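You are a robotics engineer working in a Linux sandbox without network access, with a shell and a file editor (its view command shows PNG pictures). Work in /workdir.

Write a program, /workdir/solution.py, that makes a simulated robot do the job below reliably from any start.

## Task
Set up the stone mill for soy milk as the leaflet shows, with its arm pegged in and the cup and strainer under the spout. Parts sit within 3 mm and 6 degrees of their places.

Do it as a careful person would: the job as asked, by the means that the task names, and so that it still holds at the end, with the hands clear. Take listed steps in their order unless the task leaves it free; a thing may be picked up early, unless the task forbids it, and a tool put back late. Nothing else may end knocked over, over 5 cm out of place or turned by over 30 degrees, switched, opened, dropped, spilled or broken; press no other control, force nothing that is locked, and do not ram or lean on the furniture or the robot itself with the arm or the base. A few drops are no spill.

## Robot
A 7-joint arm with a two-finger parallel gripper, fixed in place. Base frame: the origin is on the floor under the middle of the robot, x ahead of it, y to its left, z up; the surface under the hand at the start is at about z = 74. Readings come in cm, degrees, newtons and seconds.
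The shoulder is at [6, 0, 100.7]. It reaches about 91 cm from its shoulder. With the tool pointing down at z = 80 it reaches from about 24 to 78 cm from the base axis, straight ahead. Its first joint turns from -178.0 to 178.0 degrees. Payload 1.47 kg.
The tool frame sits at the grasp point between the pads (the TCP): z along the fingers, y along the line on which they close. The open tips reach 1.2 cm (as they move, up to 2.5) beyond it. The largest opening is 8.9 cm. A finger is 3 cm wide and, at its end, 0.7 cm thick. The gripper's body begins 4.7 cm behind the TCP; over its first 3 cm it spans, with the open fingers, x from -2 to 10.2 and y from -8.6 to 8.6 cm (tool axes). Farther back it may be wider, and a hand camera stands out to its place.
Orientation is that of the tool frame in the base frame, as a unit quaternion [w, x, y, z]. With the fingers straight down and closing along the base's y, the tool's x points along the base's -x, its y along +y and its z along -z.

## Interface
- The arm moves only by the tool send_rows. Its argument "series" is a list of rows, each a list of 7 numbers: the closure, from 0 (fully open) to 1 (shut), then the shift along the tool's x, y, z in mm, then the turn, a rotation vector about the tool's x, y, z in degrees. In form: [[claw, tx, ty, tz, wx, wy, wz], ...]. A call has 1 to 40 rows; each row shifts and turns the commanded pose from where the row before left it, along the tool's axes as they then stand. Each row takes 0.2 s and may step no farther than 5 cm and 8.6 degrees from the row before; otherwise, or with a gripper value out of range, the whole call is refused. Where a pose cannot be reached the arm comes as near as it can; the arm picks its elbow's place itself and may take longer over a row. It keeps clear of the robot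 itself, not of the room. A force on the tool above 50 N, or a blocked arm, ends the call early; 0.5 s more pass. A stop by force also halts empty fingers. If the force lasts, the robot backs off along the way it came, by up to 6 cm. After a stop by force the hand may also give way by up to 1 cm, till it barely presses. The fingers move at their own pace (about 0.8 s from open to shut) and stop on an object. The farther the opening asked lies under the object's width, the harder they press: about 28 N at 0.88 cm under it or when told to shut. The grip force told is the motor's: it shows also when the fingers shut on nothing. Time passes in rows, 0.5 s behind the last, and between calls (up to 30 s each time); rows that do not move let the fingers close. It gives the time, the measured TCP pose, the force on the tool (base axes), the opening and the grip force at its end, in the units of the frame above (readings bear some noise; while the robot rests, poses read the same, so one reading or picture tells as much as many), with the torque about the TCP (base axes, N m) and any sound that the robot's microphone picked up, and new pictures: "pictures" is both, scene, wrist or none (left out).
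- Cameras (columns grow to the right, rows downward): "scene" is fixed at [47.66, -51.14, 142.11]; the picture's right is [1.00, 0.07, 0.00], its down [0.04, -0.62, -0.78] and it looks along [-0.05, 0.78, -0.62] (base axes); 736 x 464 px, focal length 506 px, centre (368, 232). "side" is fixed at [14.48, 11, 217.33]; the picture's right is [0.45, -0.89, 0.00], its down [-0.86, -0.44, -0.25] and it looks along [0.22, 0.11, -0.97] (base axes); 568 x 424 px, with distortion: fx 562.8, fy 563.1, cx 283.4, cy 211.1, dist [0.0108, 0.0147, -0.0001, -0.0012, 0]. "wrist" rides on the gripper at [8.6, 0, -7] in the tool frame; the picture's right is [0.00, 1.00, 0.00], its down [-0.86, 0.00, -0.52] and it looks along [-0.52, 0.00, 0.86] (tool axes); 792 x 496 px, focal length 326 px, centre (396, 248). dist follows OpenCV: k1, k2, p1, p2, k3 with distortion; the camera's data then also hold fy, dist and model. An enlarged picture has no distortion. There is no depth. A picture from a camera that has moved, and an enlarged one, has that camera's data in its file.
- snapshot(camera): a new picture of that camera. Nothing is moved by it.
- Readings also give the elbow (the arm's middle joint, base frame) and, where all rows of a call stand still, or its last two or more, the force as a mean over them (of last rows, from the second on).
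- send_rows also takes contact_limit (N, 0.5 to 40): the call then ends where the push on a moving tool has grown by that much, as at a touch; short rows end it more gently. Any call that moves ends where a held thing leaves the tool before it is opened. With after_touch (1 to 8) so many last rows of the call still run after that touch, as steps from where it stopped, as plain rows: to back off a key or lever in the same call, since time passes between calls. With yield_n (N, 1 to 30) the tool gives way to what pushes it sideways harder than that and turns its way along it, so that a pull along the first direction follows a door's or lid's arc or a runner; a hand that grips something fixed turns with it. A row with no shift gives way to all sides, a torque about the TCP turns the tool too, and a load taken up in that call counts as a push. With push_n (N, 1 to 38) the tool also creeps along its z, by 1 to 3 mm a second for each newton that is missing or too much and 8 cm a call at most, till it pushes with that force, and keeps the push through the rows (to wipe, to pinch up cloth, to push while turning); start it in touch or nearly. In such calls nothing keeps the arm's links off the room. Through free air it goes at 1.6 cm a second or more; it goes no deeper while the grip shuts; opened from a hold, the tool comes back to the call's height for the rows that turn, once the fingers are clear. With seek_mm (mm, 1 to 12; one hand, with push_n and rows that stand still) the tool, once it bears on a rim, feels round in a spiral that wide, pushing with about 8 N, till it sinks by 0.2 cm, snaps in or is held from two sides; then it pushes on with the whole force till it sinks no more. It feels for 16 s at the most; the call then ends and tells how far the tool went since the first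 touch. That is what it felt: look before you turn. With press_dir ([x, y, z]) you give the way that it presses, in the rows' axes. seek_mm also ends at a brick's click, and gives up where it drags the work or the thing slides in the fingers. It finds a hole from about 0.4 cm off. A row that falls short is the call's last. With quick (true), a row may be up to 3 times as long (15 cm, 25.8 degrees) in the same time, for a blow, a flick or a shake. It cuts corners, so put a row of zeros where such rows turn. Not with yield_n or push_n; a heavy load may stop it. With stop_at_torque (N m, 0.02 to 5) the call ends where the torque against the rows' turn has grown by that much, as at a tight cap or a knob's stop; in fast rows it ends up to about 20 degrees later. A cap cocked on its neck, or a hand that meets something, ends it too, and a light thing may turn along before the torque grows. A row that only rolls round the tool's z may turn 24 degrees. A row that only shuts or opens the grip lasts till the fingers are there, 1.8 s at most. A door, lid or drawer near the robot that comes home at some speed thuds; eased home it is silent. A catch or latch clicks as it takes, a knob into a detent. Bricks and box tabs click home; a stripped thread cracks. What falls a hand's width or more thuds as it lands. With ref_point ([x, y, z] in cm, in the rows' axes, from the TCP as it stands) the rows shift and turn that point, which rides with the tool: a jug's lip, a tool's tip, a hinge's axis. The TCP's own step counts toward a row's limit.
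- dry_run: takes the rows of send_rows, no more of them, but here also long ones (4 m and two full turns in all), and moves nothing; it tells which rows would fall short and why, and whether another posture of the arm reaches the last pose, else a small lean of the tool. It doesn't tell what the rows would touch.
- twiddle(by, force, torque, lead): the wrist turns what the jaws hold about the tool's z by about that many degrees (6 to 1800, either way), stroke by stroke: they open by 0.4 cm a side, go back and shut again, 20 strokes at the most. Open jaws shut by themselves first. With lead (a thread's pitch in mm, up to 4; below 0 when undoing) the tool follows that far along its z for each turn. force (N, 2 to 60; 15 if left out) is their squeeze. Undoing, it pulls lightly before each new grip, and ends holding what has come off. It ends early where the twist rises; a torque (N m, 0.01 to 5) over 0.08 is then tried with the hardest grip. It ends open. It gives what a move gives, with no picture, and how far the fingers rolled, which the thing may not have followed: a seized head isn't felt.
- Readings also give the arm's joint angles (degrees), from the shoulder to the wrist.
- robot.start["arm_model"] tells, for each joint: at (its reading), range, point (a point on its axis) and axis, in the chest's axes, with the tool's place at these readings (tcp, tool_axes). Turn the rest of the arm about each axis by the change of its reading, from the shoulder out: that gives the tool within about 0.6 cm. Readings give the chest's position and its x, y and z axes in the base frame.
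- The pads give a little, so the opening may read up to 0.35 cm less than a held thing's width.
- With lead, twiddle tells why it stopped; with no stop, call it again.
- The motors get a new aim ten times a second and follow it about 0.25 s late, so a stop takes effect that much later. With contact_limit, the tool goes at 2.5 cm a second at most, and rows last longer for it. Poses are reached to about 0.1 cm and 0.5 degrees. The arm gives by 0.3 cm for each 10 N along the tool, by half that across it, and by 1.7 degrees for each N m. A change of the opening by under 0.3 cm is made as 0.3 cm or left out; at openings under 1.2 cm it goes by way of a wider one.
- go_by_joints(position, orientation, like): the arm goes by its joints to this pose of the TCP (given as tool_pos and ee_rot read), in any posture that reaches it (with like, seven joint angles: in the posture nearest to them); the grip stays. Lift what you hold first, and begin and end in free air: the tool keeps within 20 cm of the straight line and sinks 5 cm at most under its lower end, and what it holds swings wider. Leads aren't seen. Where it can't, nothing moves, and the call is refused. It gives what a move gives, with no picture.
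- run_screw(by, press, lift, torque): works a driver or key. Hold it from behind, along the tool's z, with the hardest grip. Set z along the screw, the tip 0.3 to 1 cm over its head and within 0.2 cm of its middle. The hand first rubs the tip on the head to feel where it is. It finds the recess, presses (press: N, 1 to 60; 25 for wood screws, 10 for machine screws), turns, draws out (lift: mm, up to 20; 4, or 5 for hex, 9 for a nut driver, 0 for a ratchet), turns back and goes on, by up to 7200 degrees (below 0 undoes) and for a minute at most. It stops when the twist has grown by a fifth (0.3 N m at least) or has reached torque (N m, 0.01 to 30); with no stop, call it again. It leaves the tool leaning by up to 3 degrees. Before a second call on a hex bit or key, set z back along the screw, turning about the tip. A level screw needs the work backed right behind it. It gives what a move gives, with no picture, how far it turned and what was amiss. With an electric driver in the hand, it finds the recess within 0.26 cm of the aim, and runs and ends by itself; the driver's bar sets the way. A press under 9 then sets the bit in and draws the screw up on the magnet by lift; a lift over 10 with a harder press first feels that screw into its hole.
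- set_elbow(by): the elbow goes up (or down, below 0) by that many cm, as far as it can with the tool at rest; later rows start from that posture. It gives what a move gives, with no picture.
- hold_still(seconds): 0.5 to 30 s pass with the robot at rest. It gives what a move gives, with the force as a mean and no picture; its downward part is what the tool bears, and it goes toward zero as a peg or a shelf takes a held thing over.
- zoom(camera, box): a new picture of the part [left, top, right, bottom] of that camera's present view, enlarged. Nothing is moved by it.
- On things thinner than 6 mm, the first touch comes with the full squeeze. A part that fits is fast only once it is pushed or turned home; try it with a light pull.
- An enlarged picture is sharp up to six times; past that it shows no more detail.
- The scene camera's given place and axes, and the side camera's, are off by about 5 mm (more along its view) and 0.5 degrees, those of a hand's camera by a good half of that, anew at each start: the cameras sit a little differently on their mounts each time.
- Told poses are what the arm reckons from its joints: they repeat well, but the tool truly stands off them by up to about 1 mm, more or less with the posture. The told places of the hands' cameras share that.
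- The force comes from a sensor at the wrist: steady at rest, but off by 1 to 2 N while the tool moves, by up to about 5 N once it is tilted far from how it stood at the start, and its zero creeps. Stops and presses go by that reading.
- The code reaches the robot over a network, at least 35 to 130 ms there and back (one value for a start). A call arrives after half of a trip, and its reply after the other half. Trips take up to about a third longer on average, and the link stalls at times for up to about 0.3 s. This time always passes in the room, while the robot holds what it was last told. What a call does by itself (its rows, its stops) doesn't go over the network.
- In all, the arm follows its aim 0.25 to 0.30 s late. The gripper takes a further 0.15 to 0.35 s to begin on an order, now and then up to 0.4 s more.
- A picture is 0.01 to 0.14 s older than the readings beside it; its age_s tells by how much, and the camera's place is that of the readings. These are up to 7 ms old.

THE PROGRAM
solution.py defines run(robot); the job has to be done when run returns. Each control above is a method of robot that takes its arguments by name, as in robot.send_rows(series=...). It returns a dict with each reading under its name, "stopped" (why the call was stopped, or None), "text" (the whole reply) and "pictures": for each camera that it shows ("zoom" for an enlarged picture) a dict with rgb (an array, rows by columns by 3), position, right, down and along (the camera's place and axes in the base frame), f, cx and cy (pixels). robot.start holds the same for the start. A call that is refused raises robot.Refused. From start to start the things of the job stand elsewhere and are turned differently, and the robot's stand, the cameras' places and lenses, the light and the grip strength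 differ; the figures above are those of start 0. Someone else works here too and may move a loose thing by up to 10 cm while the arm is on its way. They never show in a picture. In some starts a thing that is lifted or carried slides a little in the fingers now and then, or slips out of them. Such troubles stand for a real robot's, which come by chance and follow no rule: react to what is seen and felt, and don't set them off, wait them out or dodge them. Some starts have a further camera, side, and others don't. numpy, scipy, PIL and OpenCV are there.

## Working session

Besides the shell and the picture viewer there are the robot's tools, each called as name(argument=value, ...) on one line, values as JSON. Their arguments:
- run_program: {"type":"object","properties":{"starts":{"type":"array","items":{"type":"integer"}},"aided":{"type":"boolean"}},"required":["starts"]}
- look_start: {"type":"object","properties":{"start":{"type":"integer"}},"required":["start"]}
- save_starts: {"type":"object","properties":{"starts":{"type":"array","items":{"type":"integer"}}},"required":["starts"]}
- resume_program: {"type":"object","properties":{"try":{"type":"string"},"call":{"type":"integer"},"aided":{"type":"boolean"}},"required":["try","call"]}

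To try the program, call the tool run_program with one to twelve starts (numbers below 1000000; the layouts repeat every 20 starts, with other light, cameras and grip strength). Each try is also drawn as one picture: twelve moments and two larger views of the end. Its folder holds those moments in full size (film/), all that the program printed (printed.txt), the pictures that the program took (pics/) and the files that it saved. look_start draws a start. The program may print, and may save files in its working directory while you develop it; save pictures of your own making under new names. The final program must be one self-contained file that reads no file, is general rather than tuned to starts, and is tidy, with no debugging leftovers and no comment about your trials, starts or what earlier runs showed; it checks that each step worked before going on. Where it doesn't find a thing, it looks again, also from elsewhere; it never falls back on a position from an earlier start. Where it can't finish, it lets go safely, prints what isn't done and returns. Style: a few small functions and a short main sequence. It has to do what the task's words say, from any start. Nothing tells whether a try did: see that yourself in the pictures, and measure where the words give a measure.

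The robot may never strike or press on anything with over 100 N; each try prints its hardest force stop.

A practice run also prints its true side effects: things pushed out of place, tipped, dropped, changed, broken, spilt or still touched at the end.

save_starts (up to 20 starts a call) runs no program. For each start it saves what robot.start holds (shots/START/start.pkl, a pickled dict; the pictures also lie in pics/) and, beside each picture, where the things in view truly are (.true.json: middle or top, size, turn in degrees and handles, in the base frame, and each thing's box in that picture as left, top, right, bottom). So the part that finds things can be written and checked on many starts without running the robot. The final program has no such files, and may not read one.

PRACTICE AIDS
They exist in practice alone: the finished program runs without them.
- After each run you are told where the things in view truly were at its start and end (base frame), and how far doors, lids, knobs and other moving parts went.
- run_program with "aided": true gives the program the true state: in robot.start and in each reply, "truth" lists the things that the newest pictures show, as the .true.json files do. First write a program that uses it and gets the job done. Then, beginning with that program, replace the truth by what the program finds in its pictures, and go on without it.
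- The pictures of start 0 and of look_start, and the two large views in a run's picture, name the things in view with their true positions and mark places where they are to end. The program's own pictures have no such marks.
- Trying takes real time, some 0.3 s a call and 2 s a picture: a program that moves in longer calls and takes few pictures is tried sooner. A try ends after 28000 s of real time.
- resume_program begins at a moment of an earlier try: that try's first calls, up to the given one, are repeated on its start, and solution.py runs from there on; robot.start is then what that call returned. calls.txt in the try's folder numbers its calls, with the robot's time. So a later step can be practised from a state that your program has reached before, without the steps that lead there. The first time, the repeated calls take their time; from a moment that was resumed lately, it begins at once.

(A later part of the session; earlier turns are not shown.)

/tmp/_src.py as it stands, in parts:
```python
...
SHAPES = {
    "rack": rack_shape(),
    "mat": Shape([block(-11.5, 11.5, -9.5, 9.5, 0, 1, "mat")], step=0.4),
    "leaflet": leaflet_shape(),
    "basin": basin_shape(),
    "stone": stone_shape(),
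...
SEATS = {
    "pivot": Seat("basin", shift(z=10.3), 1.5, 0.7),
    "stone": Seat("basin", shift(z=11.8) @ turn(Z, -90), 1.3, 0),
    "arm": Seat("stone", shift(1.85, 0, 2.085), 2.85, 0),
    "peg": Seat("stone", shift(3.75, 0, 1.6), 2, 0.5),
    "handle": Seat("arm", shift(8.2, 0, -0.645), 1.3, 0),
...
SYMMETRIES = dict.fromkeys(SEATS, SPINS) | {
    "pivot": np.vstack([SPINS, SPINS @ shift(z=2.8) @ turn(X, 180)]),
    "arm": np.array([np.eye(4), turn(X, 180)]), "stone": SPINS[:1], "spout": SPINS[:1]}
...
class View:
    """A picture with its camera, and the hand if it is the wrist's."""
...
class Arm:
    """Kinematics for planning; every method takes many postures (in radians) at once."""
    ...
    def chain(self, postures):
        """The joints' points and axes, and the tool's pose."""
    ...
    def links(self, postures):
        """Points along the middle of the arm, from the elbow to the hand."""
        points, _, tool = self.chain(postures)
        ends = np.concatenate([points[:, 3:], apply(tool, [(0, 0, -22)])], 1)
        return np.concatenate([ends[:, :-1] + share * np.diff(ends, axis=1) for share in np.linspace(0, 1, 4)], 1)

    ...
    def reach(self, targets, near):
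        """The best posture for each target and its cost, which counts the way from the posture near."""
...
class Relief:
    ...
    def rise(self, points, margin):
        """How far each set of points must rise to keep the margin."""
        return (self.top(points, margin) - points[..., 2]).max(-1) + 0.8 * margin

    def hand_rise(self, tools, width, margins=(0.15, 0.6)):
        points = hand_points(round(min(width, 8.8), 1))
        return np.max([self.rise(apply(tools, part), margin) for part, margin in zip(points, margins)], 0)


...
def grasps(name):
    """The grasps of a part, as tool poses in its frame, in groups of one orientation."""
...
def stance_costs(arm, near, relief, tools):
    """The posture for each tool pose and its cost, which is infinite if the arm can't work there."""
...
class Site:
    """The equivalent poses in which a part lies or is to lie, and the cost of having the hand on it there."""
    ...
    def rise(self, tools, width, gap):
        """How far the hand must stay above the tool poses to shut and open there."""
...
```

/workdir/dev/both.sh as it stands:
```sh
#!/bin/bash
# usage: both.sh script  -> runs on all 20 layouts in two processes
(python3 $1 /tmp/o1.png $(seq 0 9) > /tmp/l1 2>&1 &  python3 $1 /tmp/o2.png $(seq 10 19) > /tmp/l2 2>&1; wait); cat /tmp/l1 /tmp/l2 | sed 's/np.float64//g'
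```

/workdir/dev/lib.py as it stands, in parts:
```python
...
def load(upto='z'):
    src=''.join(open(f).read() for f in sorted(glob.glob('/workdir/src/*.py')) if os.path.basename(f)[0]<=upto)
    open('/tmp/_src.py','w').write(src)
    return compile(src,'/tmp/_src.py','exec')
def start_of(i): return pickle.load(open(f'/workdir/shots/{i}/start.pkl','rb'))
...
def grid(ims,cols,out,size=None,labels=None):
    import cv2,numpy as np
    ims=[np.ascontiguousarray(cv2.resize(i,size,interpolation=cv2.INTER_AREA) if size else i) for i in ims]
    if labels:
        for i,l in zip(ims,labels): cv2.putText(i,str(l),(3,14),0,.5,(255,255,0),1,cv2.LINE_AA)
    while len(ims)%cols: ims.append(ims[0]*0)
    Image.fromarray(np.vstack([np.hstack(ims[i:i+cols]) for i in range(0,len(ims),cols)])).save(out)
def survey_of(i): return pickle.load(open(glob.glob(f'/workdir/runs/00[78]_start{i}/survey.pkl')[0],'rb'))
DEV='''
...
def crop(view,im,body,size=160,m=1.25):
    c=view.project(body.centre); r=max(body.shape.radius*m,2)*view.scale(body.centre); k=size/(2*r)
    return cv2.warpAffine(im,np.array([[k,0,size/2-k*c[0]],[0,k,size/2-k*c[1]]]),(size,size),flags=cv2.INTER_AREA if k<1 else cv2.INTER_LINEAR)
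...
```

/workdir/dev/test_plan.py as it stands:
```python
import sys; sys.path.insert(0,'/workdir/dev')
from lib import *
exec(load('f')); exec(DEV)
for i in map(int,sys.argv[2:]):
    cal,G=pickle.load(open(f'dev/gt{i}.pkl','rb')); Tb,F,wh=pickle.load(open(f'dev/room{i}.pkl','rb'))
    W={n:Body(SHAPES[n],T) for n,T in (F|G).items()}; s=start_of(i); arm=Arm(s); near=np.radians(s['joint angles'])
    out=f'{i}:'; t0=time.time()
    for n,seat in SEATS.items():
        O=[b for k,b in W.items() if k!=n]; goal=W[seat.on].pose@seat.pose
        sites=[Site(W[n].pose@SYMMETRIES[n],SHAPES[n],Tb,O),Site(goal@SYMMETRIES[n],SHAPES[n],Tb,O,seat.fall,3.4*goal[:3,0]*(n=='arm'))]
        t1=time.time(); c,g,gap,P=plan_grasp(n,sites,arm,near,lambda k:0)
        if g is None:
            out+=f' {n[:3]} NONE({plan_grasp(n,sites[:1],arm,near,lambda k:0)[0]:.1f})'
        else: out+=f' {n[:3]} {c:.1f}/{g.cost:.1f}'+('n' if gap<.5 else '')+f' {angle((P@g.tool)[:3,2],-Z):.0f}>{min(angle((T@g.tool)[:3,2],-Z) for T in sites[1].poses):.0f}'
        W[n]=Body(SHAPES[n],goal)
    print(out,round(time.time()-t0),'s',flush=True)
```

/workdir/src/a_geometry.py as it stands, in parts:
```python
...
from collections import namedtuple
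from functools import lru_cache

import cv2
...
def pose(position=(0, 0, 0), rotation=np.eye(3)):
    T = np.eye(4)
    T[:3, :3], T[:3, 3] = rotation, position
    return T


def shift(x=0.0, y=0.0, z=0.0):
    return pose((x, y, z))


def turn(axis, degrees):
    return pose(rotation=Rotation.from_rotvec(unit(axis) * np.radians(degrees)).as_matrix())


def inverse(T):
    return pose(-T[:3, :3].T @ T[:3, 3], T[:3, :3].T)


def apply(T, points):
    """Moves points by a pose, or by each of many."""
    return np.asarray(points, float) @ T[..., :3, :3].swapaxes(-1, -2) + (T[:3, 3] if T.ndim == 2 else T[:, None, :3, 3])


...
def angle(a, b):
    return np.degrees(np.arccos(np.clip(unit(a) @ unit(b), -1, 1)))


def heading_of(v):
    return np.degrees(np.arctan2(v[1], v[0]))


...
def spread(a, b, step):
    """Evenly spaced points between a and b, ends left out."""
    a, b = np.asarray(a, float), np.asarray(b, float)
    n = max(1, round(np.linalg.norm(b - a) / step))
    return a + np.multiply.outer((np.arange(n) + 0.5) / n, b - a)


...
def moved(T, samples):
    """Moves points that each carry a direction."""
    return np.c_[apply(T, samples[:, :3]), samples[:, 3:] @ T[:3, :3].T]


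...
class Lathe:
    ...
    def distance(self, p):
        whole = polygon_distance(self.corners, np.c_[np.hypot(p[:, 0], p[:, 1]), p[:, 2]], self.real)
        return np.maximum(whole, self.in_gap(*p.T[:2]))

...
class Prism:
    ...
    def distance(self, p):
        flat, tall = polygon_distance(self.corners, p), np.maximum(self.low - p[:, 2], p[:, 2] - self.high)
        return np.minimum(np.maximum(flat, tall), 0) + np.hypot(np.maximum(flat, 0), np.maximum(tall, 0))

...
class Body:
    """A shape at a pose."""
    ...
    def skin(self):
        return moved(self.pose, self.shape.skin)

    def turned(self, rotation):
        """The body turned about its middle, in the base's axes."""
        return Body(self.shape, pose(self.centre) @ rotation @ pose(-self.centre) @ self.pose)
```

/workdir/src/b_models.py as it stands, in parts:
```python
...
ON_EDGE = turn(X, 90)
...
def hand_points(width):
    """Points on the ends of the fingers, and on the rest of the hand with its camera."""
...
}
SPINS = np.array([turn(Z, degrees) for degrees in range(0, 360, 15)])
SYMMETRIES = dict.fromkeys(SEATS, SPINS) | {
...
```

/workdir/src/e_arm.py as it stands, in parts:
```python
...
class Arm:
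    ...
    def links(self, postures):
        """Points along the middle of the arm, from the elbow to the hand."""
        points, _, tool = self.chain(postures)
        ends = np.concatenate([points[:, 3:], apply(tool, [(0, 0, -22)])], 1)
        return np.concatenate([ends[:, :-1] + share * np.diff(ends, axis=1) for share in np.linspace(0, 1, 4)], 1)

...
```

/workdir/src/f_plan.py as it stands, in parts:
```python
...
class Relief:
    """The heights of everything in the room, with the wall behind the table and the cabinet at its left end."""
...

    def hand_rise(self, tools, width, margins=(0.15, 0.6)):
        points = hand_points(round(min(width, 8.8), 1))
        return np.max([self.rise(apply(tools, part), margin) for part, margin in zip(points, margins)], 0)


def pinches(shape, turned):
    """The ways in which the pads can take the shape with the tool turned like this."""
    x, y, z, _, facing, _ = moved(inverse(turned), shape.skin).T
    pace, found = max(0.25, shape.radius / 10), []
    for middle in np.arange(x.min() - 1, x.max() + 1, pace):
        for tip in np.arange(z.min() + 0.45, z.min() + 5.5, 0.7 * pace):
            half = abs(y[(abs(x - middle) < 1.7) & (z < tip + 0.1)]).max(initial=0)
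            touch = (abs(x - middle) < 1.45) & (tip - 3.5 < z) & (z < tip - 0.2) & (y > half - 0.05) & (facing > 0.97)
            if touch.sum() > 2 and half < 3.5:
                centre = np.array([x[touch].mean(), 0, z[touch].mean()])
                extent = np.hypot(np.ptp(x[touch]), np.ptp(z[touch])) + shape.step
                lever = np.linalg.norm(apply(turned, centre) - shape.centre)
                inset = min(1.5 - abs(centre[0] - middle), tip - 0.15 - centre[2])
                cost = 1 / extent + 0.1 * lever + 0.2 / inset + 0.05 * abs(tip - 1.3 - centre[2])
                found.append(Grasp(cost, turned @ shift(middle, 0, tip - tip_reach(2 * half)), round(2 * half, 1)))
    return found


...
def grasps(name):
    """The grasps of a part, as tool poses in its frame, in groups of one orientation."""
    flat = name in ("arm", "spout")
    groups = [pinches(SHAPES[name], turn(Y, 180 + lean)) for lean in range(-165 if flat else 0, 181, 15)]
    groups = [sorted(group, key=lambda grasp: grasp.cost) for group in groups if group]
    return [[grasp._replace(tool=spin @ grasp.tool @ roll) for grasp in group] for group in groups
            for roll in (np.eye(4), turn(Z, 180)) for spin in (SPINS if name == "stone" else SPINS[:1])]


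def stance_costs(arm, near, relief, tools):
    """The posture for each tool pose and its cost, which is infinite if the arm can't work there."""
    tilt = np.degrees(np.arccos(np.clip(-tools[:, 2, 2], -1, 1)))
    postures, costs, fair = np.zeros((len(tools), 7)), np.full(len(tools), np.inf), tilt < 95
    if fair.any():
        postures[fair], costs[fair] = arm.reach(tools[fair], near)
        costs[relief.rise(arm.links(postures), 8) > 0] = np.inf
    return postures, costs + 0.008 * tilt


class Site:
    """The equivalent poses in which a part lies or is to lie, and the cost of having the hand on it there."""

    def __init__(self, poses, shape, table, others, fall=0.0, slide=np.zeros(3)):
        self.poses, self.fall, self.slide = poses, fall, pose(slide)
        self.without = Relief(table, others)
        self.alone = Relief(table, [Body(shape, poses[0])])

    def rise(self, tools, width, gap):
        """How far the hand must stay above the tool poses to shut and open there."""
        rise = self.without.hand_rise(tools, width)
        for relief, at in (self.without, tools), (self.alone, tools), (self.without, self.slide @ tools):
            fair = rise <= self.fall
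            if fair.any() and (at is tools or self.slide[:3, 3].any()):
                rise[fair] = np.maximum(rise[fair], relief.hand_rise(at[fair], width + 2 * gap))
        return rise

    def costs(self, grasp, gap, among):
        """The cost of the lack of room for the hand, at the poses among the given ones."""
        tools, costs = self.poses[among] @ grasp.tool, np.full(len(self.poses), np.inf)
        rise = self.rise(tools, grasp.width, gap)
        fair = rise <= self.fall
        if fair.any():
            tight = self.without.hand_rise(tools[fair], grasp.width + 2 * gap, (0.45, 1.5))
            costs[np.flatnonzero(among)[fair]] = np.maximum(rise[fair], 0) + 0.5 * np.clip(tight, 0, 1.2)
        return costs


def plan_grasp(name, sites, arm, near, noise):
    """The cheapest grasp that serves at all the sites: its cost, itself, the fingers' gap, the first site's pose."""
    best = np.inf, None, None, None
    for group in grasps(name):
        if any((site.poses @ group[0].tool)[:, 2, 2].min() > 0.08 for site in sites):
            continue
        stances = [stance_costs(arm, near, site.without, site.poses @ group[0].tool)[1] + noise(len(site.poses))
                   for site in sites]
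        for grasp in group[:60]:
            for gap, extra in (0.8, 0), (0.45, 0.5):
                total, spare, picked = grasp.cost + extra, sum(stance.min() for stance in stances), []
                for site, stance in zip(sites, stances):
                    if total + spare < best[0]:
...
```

```bash
cd /workdir && cat > /tmp/t.py <<'E'
import sys; sys.path.insert(0,'/workdir/dev')
from lib import *
exec(load('f')); exec(DEV)
i=0
cal,G=pickle.load(open(f'dev/gt{i}.pkl','rb')); Tb,F,wh=pickle.load(open(f'dev/room{i}.pkl','rb'))
W={n:Body(SHAPES[n],T) for n,T in (F|G).items()}; s=start_of(i); arm=Arm(s); near=np.radians(s['joint angles'])
np.set_printoptions(precision=2,suppress=True,linewidth=200)
for n,seat in SEATS.items():
    O=[b for k,b in W.items() if k!=n]; goal=W[seat.on].pose@seat.pose
    S=Site(goal@SYMMETRIES[n],SHAPES[n],Tb,O,seat.fall)
    g=grasps(n); print(n,len(g),sum(map(len,g)))
    if n in('pivot','strainer','spout'):
        grp=[x for x in g if x[0].tool[2,2]<-.99][0]
        print(stance_costs(arm,near,S.without,S.poses@grp[0].tool)[1][:24])
        for gr in sorted(grp,key=lambda g:-g.tool[2,3])[:40:4]:
            T=S.poses[:1]@gr.tool
            print(round(gr.cost,2),gr.tool[:3,3],gr.width,[S.without.rise(apply(T,p),m) for p,m in zip(hand_points(gr.width),(.15,.6))],S.alone.hand_rise(T,gr.width+1.6))
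    W[n]=Body(SHAPES[n],goal)
E
python3 /tmp/t.py
```

```text
pivot 26 10582
[0.6  0.58 0.56 0.54 0.51 0.49 0.47 0.45 0.43 0.41 0.39 0.37 0.35 0.33 0.31 0.29 0.27 0.24 0.22 0.23 0.92 3.44 1.76 0.85]
5.53 [1.35 0.   4.85] 1.2 [array([-0.73]), array([-3.97])] [-6.27]
5.53 [0.35 0.   4.85] 1.2 [array([-0.73]), array([-3.97])] [-6.27]
5.53 [-0.65  0.    4.85] 1.2 [array([-0.73]), array([-3.97])] [-6.27]
3.93 [1.1  0.   4.68] 1.2 [array([-0.55]), array([-3.79])] [-6.1]
3.93 [0.1  0.   4.68] 1.2 [array([-0.55]), array([-3.79])] [-6.1]
3.93 [-0.9   0.    4.68] 1.2 [array([-0.55]), array([-3.79])] [-6.1]
2.99 [1.1 0.  4.5] 1.2 [array([-0.38]), array([-3.62])] [-5.92]
2.99 [0.1 0.  4.5] 1.2 [array([-0.38]), array([-3.62])] [-5.92]
2.99 [-0.9  0.   4.5] 1.2 [array([-0.38]), array([-3.62])] [-5.92]
2.24 [1.1  0.   4.33] 1.2 [array([-0.2]), array([-3.44])] [-5.75]
stone 336 2448
arm 48 7966
peg 26 10952
handle 26 5960
hopper 26 3138
cup 26 3506
strainer 26 3866
[inf inf inf inf inf inf inf inf inf inf inf inf inf inf inf inf inf inf inf inf inf inf inf inf]
2.46 [1.21 0.   5.08] 5.8 [array([-0.88]), array([-1.05])] [-5.55]
2.21 [-0.14  0.    5.08] 5.8 [array([-0.88]), array([3.83])] [-5.55]
2.93 [1.54 0.   4.85] 5.8 [array([-0.64]), array([-0.82])] [-5.31]
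1.76 [0.2  0.   4.85] 5.8 [array([-0.64]), array([4.06])] [-5.31]
1.99 [-1.15  0.    4.85] 5.8 [array([-0.64]), array([4.06])] [-5.31]
2.03 [1.54 0.   4.61] 5.8 [array([-0.41]), array([-0.58])] [-5.07]
1.54 [0.2  0.   4.61] 5.8 [array([-0.41]), array([4.3])] [-5.07]
1.66 [-1.15  0.    4.61] 5.8 [array([-0.41]), array([4.3])] [-5.07]
1.79 [1.54 0.   4.38] 5.8 [array([-0.17]), array([-0.35])] [-4.84]
1.3 [0.2  0.   4.38] 5.8 [array([-0.17]), array([4.53])] [-4.84]
spout 48 15782
[inf]
3.67 [3.37 0.   4.5 ] 2.6 [array([-2.63]), array([0.26])] [-6.26]
2.12 [1.95 0.   4.5 ] 2.6 [array([-0.45]), array([0.26])] [-0.3]
1.87 [0.53 0.   4.5 ] 2.6 [array([-0.38]), array([-0.39])] [-0.3]
1.92 [-0.88  0.    4.5 ] 2.6 [array([-0.38]), array([0.26])] [-0.3]
2.16 [-2.3  0.   4.5] 2.6 [array([-0.38]), array([1.08])] [-3.54]
3.77 [-3.72  0.    4.5 ] 2.6 [array([4.52]), array([2.56])] [-6.26]
1.58 [2.66 0.   4.25] 2.6 [array([-0.2]), array([0.51])] [-5.18]
1.74 [-3.01  0.    4.25] 2.6 [array([4.77]), array([1.53])] [-6.01]
1.7 [3.37 0.   4.  ] 2.6 [array([-2.13]), array([0.76])] [-5.77]
1.23 [-2.3  0.   4. ] 2.6 [array([0.12]), array([1.58])] [-3.04]
```

```bash
cd /workdir && python3 - <<'E'
s=open('src/f_plan.py').read()
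a=s.index('    def hand_rise'); b=s.index('def pinches')
s=s[:a]+'''    def hand_rise(self, tools, width, limit, margins=(0.13, 0.6)):
        """How far each tool pose must rise to keep the margins of fingers and hand, exact up to the limit."""
        rise = np.full(len(tools), -np.inf)
        for stride in 9, 1:
            for points, margin in zip(hand_points(round(min(width, 8.8), 1)), margins):
                fair = rise <= limit
                if fair.any():
                    rise[fair] = np.maximum(rise[fair], self.rise(apply(tools[fair], points[::stride]), margin))
        return rise


'''+s[b:]
s=s.replace("for tip in np.arange(z.min() + 0.45, z.min() + 5.5, 0.7 * pace):","for tip in np.arange(z.min() + 0.45, min(z.min() + 5, z.max() + 0.7), 0.6 * pace):")
s=s.replace("for middle in np.arange(x.min() - 1, x.max() + 1, pace):","for middle in spread([x.min() - 1], [x.max() + 1], 1.3 * pace)[:, 0]:")
a=s.index('class Site')
s=s[:a]+'''class Site:
    """The equivalent poses in which a part lies or is to lie; the hand may let it fall, or slide it in."""

    def __init__(self, poses, shape, table, others, fall=0.0, slide=None):
        self.poses, self.fall, self.relief = poses, fall, Relief(table, others)
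        self.checks = [(self.relief, np.eye(4), 0), (self.relief, np.eye(4), 2),
                       (Relief(table, [Body(shape, poses[0])]), np.eye(4), 2)]
        self.checks += [] if slide is None else [(self.relief, pose(slide), 0)]

    def rise(self, tools, width, gap):
        """How far the hand must stay above the tool poses to shut and open there."""
        rise = np.zeros(len(tools))
        for relief, offset, gaps in self.checks:
            fair = rise <= self.fall
            if fair.any():
                rise[fair] = np.maximum(rise[fair], relief.hand_rise(offset @ tools[fair], width + gaps * gap, self.fall))
        return rise

    def costs(self, grasp, gap, among):
        """The cost of the lack of room for the hand, at the poses that are among the given ones."""
        tools, rise = self.poses @ grasp.tool, np.full(len(self.poses), np.inf)
        rise[among] = self.rise(tools[among], grasp.width, gap)
        fair = rise <= self.fall
        tight = self.relief.hand_rise(tools[fair], grasp.width + 2 * gap, 1.2, (0.45, 1.5))
        rise[fair], rise[~fair] = rise[fair] + 0.5 * np.clip(tight, 0, 1.2), np.inf
        return rise


def plan_grasp(name, sites, arm, near, noise):
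    """The cheapest grasp that serves at all the sites: its cost, itself, the fingers' gap, the first site's pose."""
    groups = [([stance_costs(arm, near, site.relief, site.poses @ group[0].tool)[1] + noise(len(site.poses))
                for site in sites], group) for group in grasps(name)
              if all((site.poses @ group[0].tool)[:, 2, 2].min() < 0.08 for site in sites)]
    best = 30, None, None, None
    for stances, group in sorted(groups, key=lambda pair: sum(map(min, pair[0]))):
        for grasp, (gap, extra) in product(group, ((0.8, 0), (0.45, 0.5))):
            total, picked = grasp.cost + extra + sum(map(min, stances)), []
            for site, stance in zip(sites, stances):
                if total < best[0]:
                    costs = stance - stance.min()
                    costs += site.costs(grasp, gap, total + costs < best[0])
                    total += costs.min()
                    picked.append(site.poses[costs.argmin()])
            if total < best[0]:
                best = total, grasp, gap, picked[0]
    return best
'''
open('src/f_plan.py','w').write(s)
s=open('src/a_geometry.py').read()
s=s.replace("from functools import lru_cache","from functools import lru_cache\nfrom itertools import product")
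open('src/a_geometry.py','w').write(s)
s=open('dev/test_plan.py').read()
s=s.replace("3.4*goal[:3,0]*(n=='arm')","3.4*goal[:3,0] if n=='arm' else None")
open('dev/test_plan.py','w').write(s)
E
dev/both.sh dev/test_plan.py
```

```text
0: piv 2.3/1.4 1>0 sto 1.9/1.3 2>0 arm 2.0/1.3 1>0 peg 1.4/1.0 1>0 han 1.1/0.6 1>0 hop 1.5/1.0 1>0 cup 2.1/1.2 15>15 str 2.1/1.2 5>15 spo NONE(1.3) 21 s
1: piv 2.6/1.4 1>0 sto 2.1/1.3 10>0 arm 2.1/1.1 0>0 peg 2.5/1.1 15>15 han 1.6/0.6 15>15 hop 2.5/0.8 27>45 cup 2.5/1.2 0>0 str 2.5/1.2 15>15 spo 2.6/1.0 15>15 21 s
2: piv NONE(30.0) sto 1.7/1.3 0>0 arm 1.8/1.3 0>0 peg 1.4/1.0 0>0 han 1.9/0.8 5>75 hop 1.4/0.9 15>15 cup 2.0/1.2 15>15 str 2.0/1.2 15>15 spo 2.1/1.0 15>15 18 s
3: piv 2.1/1.4 0>0 sto 1.7/1.3 12>0 arm 1.8/1.1 10>0 peg 1.3/1.0 0>0 han 0.9/0.6 1>0 hop 1.4/1.0 0>0 cup 3.3/1.2 20>0 str 3.1/1.2 0>0 spo 2.9/1.1 0>0 20 s
4: piv 2.3/1.4 0>0 sto 1.8/1.3 0>0 arm 2.4/1.3 12>0 peg 3.8/1.4 0>90 han 1.1/0.6 1>0 hop 1.4/1.0 1>0 cup 1.6/1.2 1>0 str 1.6/1.2 1>0 spo 1.9/1.1 0>0 18 s
5: piv 2.5/1.4 1>0 sto 2.0/1.3 10>0 arm 2.1/1.3 7>0 peg NONE(30.0) han 1.3/0.6 0>0 hop 2.7/1.0 13>60 cup 2.2/1.2 0>0 str 2.4/1.2 9>15 spo 3.4/1.1 0>0 17 s
6: piv 2.0/1.4 1>0 sto 1.6/1.3 0>0 arm 1.7/1.4 0>0 peg 1.3/1.0 1>0 han 2.4/0.7 2>90 hop 1.2/1.0 0>0 cup 1.6/1.3 1>0 str 1.6/1.2 0>0 spo 2.1/1.0 15>15 15 s
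7: piv 2.3/1.4 2>0 sto 2.1/1.4 8>15 arm 2.6/2.2 0>0 peg 1.8/1.1 14>15 han 1.2/0.6 15>15 hop 1.4/0.9 15>15 cup 3.5/1.9 15>15 str 1.8/1.2 0>0 spo 1.7/1.1 0>0 15 s
8: piv 2.2/1.4 1>0 sto 1.9/1.3 0>0 arm 2.8/1.6 0>0 peg NONE(5.6) han 1.0/0.6 1>0 hop 1.3/1.0 1>0 cup 3.2/1.3 24>15 str 2.0/1.2 0>0 spo 2.6/1.1 1>0 18 s
9: piv 2.1/1.4 1>0 sto 1.6/1.3 1>0 arm 1.7/1.3 2>0 peg 4.2/2.3 60>30 han 0.9/0.6 1>0 hop 1.3/1.0 0>0 cup 2.1/1.2 1>0 str 4.1/1.4 0>0 spo 3.2/1.2 21>0 17 s
10: piv 2.4/1.4 1>0 sto 2.1/1.3 0>0 arm 2.1/1.3 6>0 peg 5.2/3.0 30>60 han 2.8/1.1 33>60 hop 2.8/0.9 13>75 cup NONE(1.6) str NONE(1.4) spo 6.8/1.9 0>0 23 s
11: piv 2.2/1.4 1>0 sto 1.7/1.3 0>0 arm 3.7/1.9 41>30 peg 4.5/2.5 44>45 han 1.0/0.6 0>0 hop 1.3/1.0 1>0 cup 1.9/1.2 0>0 str 2.0/1.2 15>15 spo 2.0/1.0 15>15 20 s
12: piv 2.4/1.4 0>0 sto 1.9/1.3 0>0 arm 2.2/1.3 1>0 peg 4.8/1.9 0>90 han NONE(1.9) hop 1.6/1.0 0>0 cup 2.3/1.2 4>15 str 2.3/1.2 15>15 spo 2.5/1.0 15>15 21 s
13: piv 2.2/1.4 1>0 sto 1.8/1.3 0>0 arm 3.1/1.5n 1>0 peg 4.7/1.5 0>90 han 1.0/0.6 1>0 hop 1.5/1.0 0>0 cup NONE(1.7) str 3.7/2.0 15>15 spo NONE(1.1) 21 s
14: piv 2.3/1.4 0>0 sto 1.8/1.3 0>0 arm 2.1/1.3 1>0 peg NONE(3.5) han 2.4/0.8 15>75 hop 1.4/1.0 0>0 cup 2.0/1.3 14>15 str 2.0/1.4 15>15 spo NONE(0.9) 19 s
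15: piv NONE(2.6) sto 1.9/1.3 0>0 arm 4.1/2.1n 30>30 peg 5.8/3.2n 0>90 han 1.0/0.6 0>0 hop 1.7/1.0 15>15 cup 1.9/1.2 0>0 str 1.9/1.2 0>0 spo 2.9/1.1 0>0 17 s
16: piv 2.3/1.4 1>0 sto 2.0/1.3 0>0 arm 2.3/1.3 0>0 peg 5.1/1.5 0>90 han 1.1/0.6 0>0 hop 1.6/1.0 1>0 cup 2.3/1.2 15>15 str 2.2/1.2 15>15 spo 2.1/1.1 15>15 14 s
17: piv 2.2/1.4 1>0 sto 1.7/1.3 0>0 arm NONE(3.1) peg 3.6/1.5 0>90 han 0.9/0.6 0>0 hop 1.4/1.0 1>0 cup 2.5/1.2 25>45 str 1.9/1.2 15>15 spo 1.9/1.0 15>15 16 s
18: piv 2.0/1.4 0>0 sto 1.7/1.3 0>0 arm 3.0/1.3 45>45 peg 4.3/2.2 1>90 han 3.7/1.7n 15>90 hop 1.2/1.0 0>0 cup 1.5/1.2 0>0 str 1.5/1.2 0>0 spo NONE(0.9) 14 s
19: piv 2.1/1.4 1>0 sto 1.6/1.3 0>0 arm 1.8/1.3 2>0 peg NONE(3.7) han 0.9/0.6 1>0 hop 1.2/1.0 1>0 cup 1.5/1.2 1>0 str 1.5/1.2 0>0 spo 2.1/1.0 14>15 16 s
```

```bash
cd /workdir && cat > /tmp/t.py <<'E'
import sys; sys.path.insert(0,'/workdir/dev')
from lib import *
exec(load('f')); exec(DEV)
np.set_printoptions(precision=2,suppress=True,linewidth=200)
for i in range(20):
  cal,G=pickle.load(open(f'dev/gt{i}.pkl','rb')); Tb,F,wh=pickle.load(open(f'dev/room{i}.pkl','rb'))
  W={n:Body(SHAPES[n],T) for n,T in (F|G).items()}; s=start_of(i); arm=Arm(s); near=np.radians(s['joint angles'])
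  for n,seat in SEATS.items(): W[n]=Body(SHAPES[n],W[seat.on].pose@seat.pose)
  B=W['basin'].pose; print(i,'dist axis/spout/cup/handle',np.array([np.linalg.norm((W[n].centre-arm.shoulder)[:2]) for n in('stone','spout','cup','handle')]).round(0),'spout dir',round((heading_of(B[:3,0])-heading_of(B[:3,3]-arm.shoulder)+180)%360-180))
  if i in(0,13,14,18):
    n='spout'; O=[b for k,b in W.items() if k!=n]; S=Site(W[n].pose[None],SHAPES[n],Tb,O,.3)
    for grp in grasps(n):
        T=S.poses@grp[0].tool
        if T[0,2,2]>-.8: continue
        q,c=arm.reach(T,near); r=[max(S.relief.rise(apply(S.poses@g.tool,hand_points(g.width)[0]),.13)[0],-9) for g in grp]; ok=[g for g,x in zip(grp,r) if x<.3]
        print('   z',(inverse(B)@T[0])[:3,2],'cam',round((inverse(B)@T[0])[0,0]),'ik',c,'links',S.relief.rise(arm.links(q),8),'body',min([S.relief.hand_rise(S.poses@g.tool,g.width+.9,99)[0] for g in ok],default=0).__round__(2))
E
python3 /tmp/t.py
```

```text
0 dist axis/spout/cup/handle [52. 59. 63. 59.] spout dir 41
   z [ 0.5  -0.   -0.87] cam -1 ik [0.65] links [2.37] body 3.97
   z [ 0.5  -0.   -0.87] cam 1 ik [0.4] links [2.37] body 2.4
   z [ 0.26 -0.   -0.97] cam -1 ik [0.65] links [1.12] body 0.95
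   z [ 0.26 -0.   -0.97] cam 1 ik [0.4] links [1.12] body -2.08
   z [ 0.  0. -1.] cam -1 ik [0.65] links [0.54] body -0.45
   z [ 0.  0. -1.] cam 1 ik [0.4] links [0.54] body -2.7
   z [-0.26  0.   -0.97] cam -1 ik [0.69] links [-6.12] body -2.02
   z [-0.26  0.   -0.97] cam 1 ik [0.41] links [-6.12] body -2.02
   z [-0.5   0.   -0.87] cam -1 ik [inf] links [-6.62] body -1.01
   z [-0.5   0.   -0.87] cam 1 ik [inf] links [-6.76] body -1.01
1 dist axis/spout/cup/handle [43. 37. 34. 37.] spout dir -138
2 dist axis/spout/cup/handle [46. 55. 59. 51.] spout dir 25
3 dist axis/spout/cup/handle [39. 30. 26. 37.] spout dir -163
4 dist axis/spout/cup/handle [50. 48. 47. 41.] spout dir -111
5 dist axis/spout/cup/handle [42. 52. 56. 46.] spout dir 13
6 dist axis/spout/cup/handle [58. 49. 45. 61.] spout dir 167
7 dist axis/spout/cup/handle [53. 62. 66. 51.] spout dir -16
8 dist axis/spout/cup/handle [43. 34. 30. 43.] spout dir -171
9 dist axis/spout/cup/handle [56. 65. 70. 55.] spout dir -12
10 dist axis/spout/cup/handle [61. 70. 74. 58.] spout dir -21
11 dist axis/spout/cup/handle [54. 45. 41. 52.] spout dir -162
12 dist axis/spout/cup/handle [49. 43. 41. 42.] spout dir -134
13 dist axis/spout/cup/handle [55. 64. 68. 51.] spout dir -26
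   z [ 0.5  -0.   -0.87] cam -1 ik [0.25] links [2.63] body 3.97
   z [ 0.5  -0.   -0.87] cam 1 ik [0.5] links [2.63] body 2.4
   z [ 0.26  0.   -0.97] cam -1 ik [0.25] links [1.12] body 0.95
   z [ 0.26  0.   -0.97] cam 1 ik [0.46] links [1.12] body -2.08
   z [ 0. -0. -1.] cam -1 ik [0.64] links [0.54] body -0.45
   z [ 0. -0. -1.] cam 1 ik [0.48] links [0.54] body -3.1
   z [-0.26 -0.   -0.97] cam -1 ik [inf] links [-8.22] body -2.02
   z [-0.26 -0.   -0.97] cam 1 ik [inf] links [-7.5] body -2.02
   z [-0.5   0.   -0.87] cam -1 ik [inf] links [-0.25] body -1.05
   z [-0.5   0.   -0.87] cam 1 ik [inf] links [-0.28] body -1.05
14 dist axis/spout/cup/handle [39. 48. 53. 43.] spout dir 17
   z [ 0.5  -0.   -0.87] cam -1 ik [1.54] links [2.38] body 3.97
   z [ 0.5  -0.   -0.87] cam 1 ik [1.79] links [2.37] body 2.4
   z [ 0.26 -0.   -0.97] cam -1 ik [0.82] links [1.12] body 0.95
   z [ 0.26 -0.   -0.97] cam 1 ik [0.47] links [1.12] body -2.08
   z [ 0. -0. -1.] cam -1 ik [1.25] links [0.54] body -0.45
   z [ 0. -0. -1.] cam 1 ik [0.43] links [0.54] body -3.1
   z [-0.26  0.   -0.97] cam -1 ik [1.34] links [-8.53] body -1.97
   z [-0.26  0.   -0.97] cam 1 ik [0.44] links [-8.52] body -1.97
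   z [-0.5   0.   -0.87] cam -1 ik [1.36] links [-7.14] body -0.98
   z [-0.5   0.   -0.87] cam 1 ik [0.49] links [-7.13] body -0.98
15 dist axis/spout/cup/handle [41. 51. 55. 44.] spout dir 7
16 dist axis/spout/cup/handle [61. 60. 61. 51.] spout dir -97
17 dist axis/spout/cup/handle [65. 57. 54. 60.] spout dir -146
18 dist axis/spout/cup/handle [57. 48. 44. 61.] spout dir 165
   z [ 0.5  -0.   -0.87] cam -1 ik [0.29] links [2.63] body 3.97
   z [ 0.5  -0.   -0.87] cam 1 ik [1.12] links [2.64] body 2.4
   z [ 0.26 -0.   -0.97] cam -1 ik [0.26] links [1.12] body 0.95
   z [ 0.26 -0.   -0.97] cam 1 ik [1.1] links [1.12] body -2.08
   z [ 0.  0. -1.] cam -1 ik [0.3] links [0.54] body -0.45
   z [ 0.  0. -1.] cam 1 ik [0.93] links [0.54] body -3.1
   z [-0.26  0.   -0.97] cam -1 ik [0.37] links [-8.52] body -1.97
   z [-0.26  0.   -0.97] cam 1 ik [0.19] links [-8.53] body -1.97
   z [-0.5   0.   -0.87] cam -1 ik [1.57] links [-9.13] body -1.01
   z [-0.5   0.   -0.87] cam 1 ik [1.32] links [-9.14] body -1.01
19 dist axis/spout/cup/handle [59. 51. 48. 65.] spout dir 152
```

```bash
cd /workdir && cat > /tmp/t.py <<'E'
import sys; sys.path.insert(0,'/workdir/dev')
from lib import *
exec(load('f')); exec(DEV)
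np.set_printoptions(precision=2,suppress=True,linewidth=200)
s=start_of(0); arm=Arm(s)
p,a,T=arm.chain(np.zeros((1,7))); print(np.c_[p[0],a[0]],T[0],np.degrees([arm.low,arm.high]))
ims=[]
for i,n in ((2,'pivot'),(5,'peg'),(8,'peg'),(14,'peg'),(19,'peg'),(12,'handle'),(15,'pivot'),(17,'arm')):
    o,tr=survey_of(i); cal,G=pickle.load(open(f'dev/gt{i}.pkl','rb')); G={n:Body(SHAPES[n],T) for n,T in G.items()}
    z=[z for t,z,r in o if t=='left'][0]; v=View(z,cal,8.87)
    ims.append(crop(v,(255*(z['rgb']/255.)**.7).astype(np.uint8),G[n],280,8/G[n].shape.radius))
grid(ims,4,'/tmp/o.png')
E
python3 /tmp/t.py
```

```text
[[  5.99   0.   100.69   0.     0.     1.  ]
 [  5.99   0.   100.69  -0.     1.     0.  ]
 [  5.99  -0.   129.99   0.    -0.     1.  ]
 [ 11.24   0.   129.99   0.     1.     0.  ]
 [  3.49   0.   164.24  -0.    -0.     1.  ]
 [  3.49   0.   164.24   0.     1.    -0.  ]
 [ -4.11   0.   173.94  -0.     0.     1.  ]] [[ -1.    -0.    -0.    -4.11]
 [  0.    -1.     0.    -0.  ]
 [ -0.     0.     1.   188.92]
 [  0.     0.     0.     1.  ]] [[-175. -116. -175.   -3. -175.  -95. -175.]
 [ 175.  118.  175.  181.  175.  178.  175.]]
```

View /tmp/o.png

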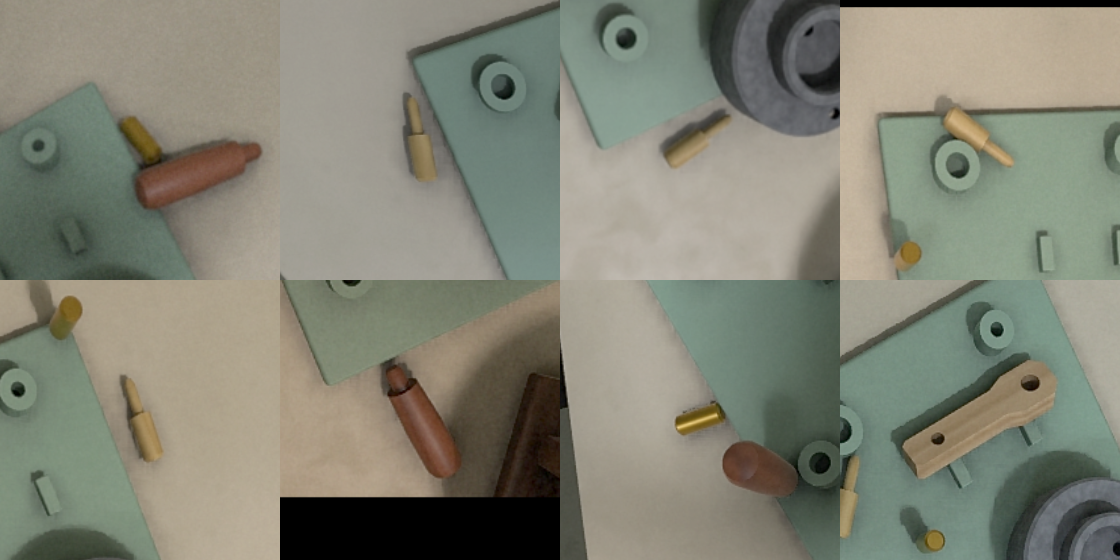

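```bash
cd /workdir && python3 - <<'E'
s=open('src/e_arm.py').read()
s=s.replace("ends = np.concatenate([points[:, 3:], apply(tool, [(0, 0, -22)])], 1)","ends = np.concatenate([points[:, [3, 5]], apply(tool, [(0, 0, -25), (0, 0, -21)])], 1)")
s=s.replace("for share in np.linspace(0, 1, 4)], 1)","for share in np.linspace(0, 1, 6)], 1)")
open('src/e_arm.py','w').write(s)
s=open('src/f_plan.py').read()
s=s.replace('''    flat = name in ("arm", "spout")
    groups = [pinches(SHAPES[name], turn(Y, 180 + lean)) for lean in range(-165 if flat else 0, 181, 15)]
''','''    turns = [turn(Y, 180 + lean) for lean in range(-165 if name in ("arm", "spout") else 0, 181, 15)]
    groups = [pinches(SHAPES[name], turned) for turned in turns + [ON_EDGE] * (name in PINS)]
''')
s=s.replace("if touch.sum() > 2 and half < 3.5:","if touch.sum() > 2 and half < 3.8:")
s=s.replace("    x, y, z, _, facing, _ = moved(inverse(turned), shape.skin).T\n","    turned = pose(shape.centre * abs(turned[:3, 1])) @ turned\n    x, y, z, _, facing, _ = moved(inverse(turned), shape.skin).T\n")
s=s.replace("(y > half - 0.05) & (facing > 0.97)","(y < 0.05 - half) & (facing < -0.97)")
s=s.replace("arm.links(postures), 8)","arm.links(postures), 7.5)")
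open('src/f_plan.py','w').write(s)
s=open('src/b_models.py').read()
s=s.replace("SPINS = np","PINS = \"pivot\", \"peg\", \"handle\"\nSPINS = np")
open('src/b_models.py','w').write(s)
s=open('dev/test_plan.py').read()
s=s.replace("    out=f'{i}:'","""    for n in PINS:
        p=W[n].skin()[:,:3]; d=np.min([p[:,2]-74,W['rack'].distance(p)]); 
        if d<0 and abs(W[n].pose[2,2])<.5: W[n]=Body(SHAPES[n],shift(z=-d)@W[n].pose)
    out=f'{i}:'""")
s=s.replace("        if g is None:","        if g is not None and c<3.5: pass\n        elif g is None:")
open('dev/test_plan.py','w').write(s)
E
dev/both.sh dev/test_plan.py
```

```text
0: 16 s
1: 16 s
2: piv NONE(30.0) 14 s
3: 17 s
4: peg 3.8/1.4 0>90 17 s
5: peg NONE(6.2) 18 s
6: 16 s
7: 16 s
8: peg 6.2/3.5n 15>90 17 s
9: peg 4.2/2.3 60>30 15 s
10: peg 4.8/2.4 45>45 19 s
11: arm 3.7/1.9 41>30 peg 4.4/2.5 44>45 15 s
12: peg 4.7/1.4 0>90 han NONE(1.7) 16 s
13: peg 4.7/1.5 0>90 cup NONE(1.7) 17 s
14: peg 7.0/5.2 34>60 17 s
15: piv 4.3/2.0 0>90 arm 4.1/2.1n 30>30 peg 5.8/3.2n 0>90 16 s
16: peg 4.6/1.5 0>90 15 s
17: arm NONE(3.1) peg 3.6/1.5 0>90 16 s
18: peg 3.7/1.5 1>90 14 s
19: peg NONE(3.2) 16 s
```

```bash
cd /workdir && cat > /tmp/t.py <<'E'
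import sys; sys.path.insert(0,'/workdir/dev')
from lib import *
exec(load('f')); exec(DEV)
np.set_printoptions(precision=1,suppress=True,linewidth=250)
for i,name in ((19,'peg'),(12,'handle'),(13,'cup')):
  cal,G=pickle.load(open(f'dev/gt{i}.pkl','rb')); Tb,F,wh=pickle.load(open(f'dev/room{i}.pkl','rb'))
  W={n:Body(SHAPES[n],T) for n,T in (F|G).items()}; s=start_of(i); arm=Arm(s); near=np.radians(s['joint angles'])
  for n,seat in SEATS.items():
    if n==name: break
    W[n]=Body(SHAPES[n],W[seat.on].pose@seat.pose)
  O=[b for k,b in W.items() if k!=n]; goal=W[seat.on].pose@seat.pose
  print(i,n,W[n].centre,W[n].pose[:3,2],W[n].skin()[:,2].min(),np.linalg.norm((W[n].centre-arm.shoulder)[:2]))
  sites=[Site(W[n].pose@SYMMETRIES[n],SHAPES[n],Tb,O),Site(goal@SYMMETRIES[n],SHAPES[n],Tb,O,seat.fall)]
  for grp in grasps(n):
    T=grp[0].tool
    if T[2,2]>.1: continue
    st=[stance_costs(arm,near,S.relief,S.poses@T)[1] for S in sites]
    ok=[np.array([np.isfinite(S.costs(g,.45,np.isfinite(x))).any() for g in grp]) for S,x in zip(sites,st)]
    print('  beta',round(angle(T[:3,2],-Z)),'camup',round(T[2,0],1),[(np.isfinite(x).sum().item(),x.min().round(1).item()) for x in st],[o.sum().item() for o in ok],(ok[0]&ok[1]).sum())
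E
python3 /tmp/t.py
```

```text
19 peg [20.4 63.9 74.6] [ 0.7 -0.7 -0. ] 73.99347789930944 65.55967177795686
  beta 0 camup -0.0 [(0, inf), (24, 0.1)] [0, 119] 0
  beta 0 camup 0.0 [(0, inf), (23, 0.1)] [0, 119] 0
  beta 15 camup 0.3 [(0, inf), (23, 0.3)] [0, 125] 0
  beta 15 camup -0.3 [(0, inf), (24, 0.2)] [0, 125] 0
  beta 30 camup 0.5 [(0, inf), (17, 0.4)] [0, 131] 0
  beta 30 camup -0.5 [(0, inf), (17, 0.4)] [0, 131] 0
  beta 45 camup 0.7 [(3, 0.9), (15, 0.5)] [4, 125] 0
  beta 45 camup -0.7 [(2, 0.6), (15, 0.6)] [4, 125] 0
  beta 60 camup 0.9 [(6, 0.8), (15, 0.7)] [5, 105] 0
  beta 60 camup -0.9 [(6, 0.5), (15, 0.8)] [5, 105] 0
  beta 75 camup 1.0 [(5, 0.7), (13, 0.8)] [4, 60] 0
  beta 75 camup -1.0 [(5, 0.4), (13, 1.0)] [4, 47] 0
  beta 90 camup 1.0 [(6, 0.6), (10, 0.9)] [1, 25] 0
  beta 90 camup -1.0 [(6, 0.3), (12, 1.1)] [1, 25] 0
  beta 90 camup 0.0 [(6, 0.4), (10, 1.3)] [15, 0] 0
  beta 90 camup 0.0 [(6, 0.2), (10, 1.0)] [15, 0] 0
12 handle [19.8 42.2 74.9] [ 0.8 -0.6 -0. ] 73.79505807862633 44.41565490089973
  beta 0 camup -0.0 [(0, inf), (24, 0.3)] [0, 91] 0
  beta 0 camup 0.0 [(0, inf), (24, 0.3)] [0, 92] 0
  beta 15 camup 0.3 [(0, inf), (24, 0.4)] [0, 91] 0
  beta 15 camup -0.3 [(0, inf), (24, 0.4)] [0, 91] 0
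  beta 30 camup 0.5 [(0, inf), (22, 0.5)] [0, 115] 0
  beta 30 camup -0.5 [(0, inf), (24, 0.5)] [0, 115] 0
  beta 45 camup 0.7 [(0, inf), (24, 0.7)] [0, 117] 0
  beta 45 camup -0.7 [(0, inf), (24, 0.7)] [0, 117] 0
  beta 60 camup 0.9 [(1, 1.3), (24, 0.8)] [0, 119] 0
  beta 60 camup -0.9 [(1, 1.0), (24, 0.8)] [0, 119] 0
  beta 75 camup 1.0 [(5, 1.2), (23, 1.0)] [0, 117] 0
  beta 75 camup -1.0 [(5, 0.9), (23, 1.0)] [0, 117] 0
  beta 90 camup 1.0 [(5, 0.8), (16, 1.1)] [0, 87] 0
  beta 90 camup -1.0 [(5, 0.5), (18, 1.1)] [0, 87] 0
  beta 90 camup 0.0 [(7, 0.6), (18, 1.3)] [0, 0] 0
  beta 90 camup 0.0 [(7, 1.0), (18, 1.0)] [0, 0] 0
13 cup [76.8 16.3 77.3] [0.2 0.2 0.9] 74.15104598308567 72.67904919718133
  beta 0 camup -0.0 [(0, inf), (24, 0.3)] [0, 87] 0
  beta 0 camup 0.0 [(0, inf), (24, 0.3)] [0, 87] 0
  beta 15 camup 0.3 [(0, inf), (18, 0.5)] [0, 69] 0
  beta 15 camup -0.3 [(0, inf), (18, 0.4)] [0, 42] 0
  beta 30 camup 0.5 [(6, 0.6), (6, 0.6)] [83, 0] 0
  beta 30 camup -0.5 [(6, 0.5), (6, 0.6)] [82, 0] 0
  beta 45 camup 0.7 [(8, 0.7), (2, 0.8)] [101, 0] 0
  beta 45 camup -0.7 [(8, 0.6), (2, 1.0)] [101, 0] 0
  beta 60 camup 0.9 [(9, 0.8), (3, 0.9)] [85, 0] 0
  beta 60 camup -0.9 [(9, 0.8), (3, 0.9)] [85, 0] 0
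  beta 75 camup 1.0 [(7, 0.9), (3, 1.0)] [82, 0] 0
  beta 75 camup -1.0 [(8, 1.1), (3, 1.2)] [24, 0] 0
  beta 90 camup 1.0 [(3, 1.1), (0, inf)] [51, 0] 0
  beta 90 camup -1.0 [(3, 1.3), (0, inf)] [0, 0] 0
```

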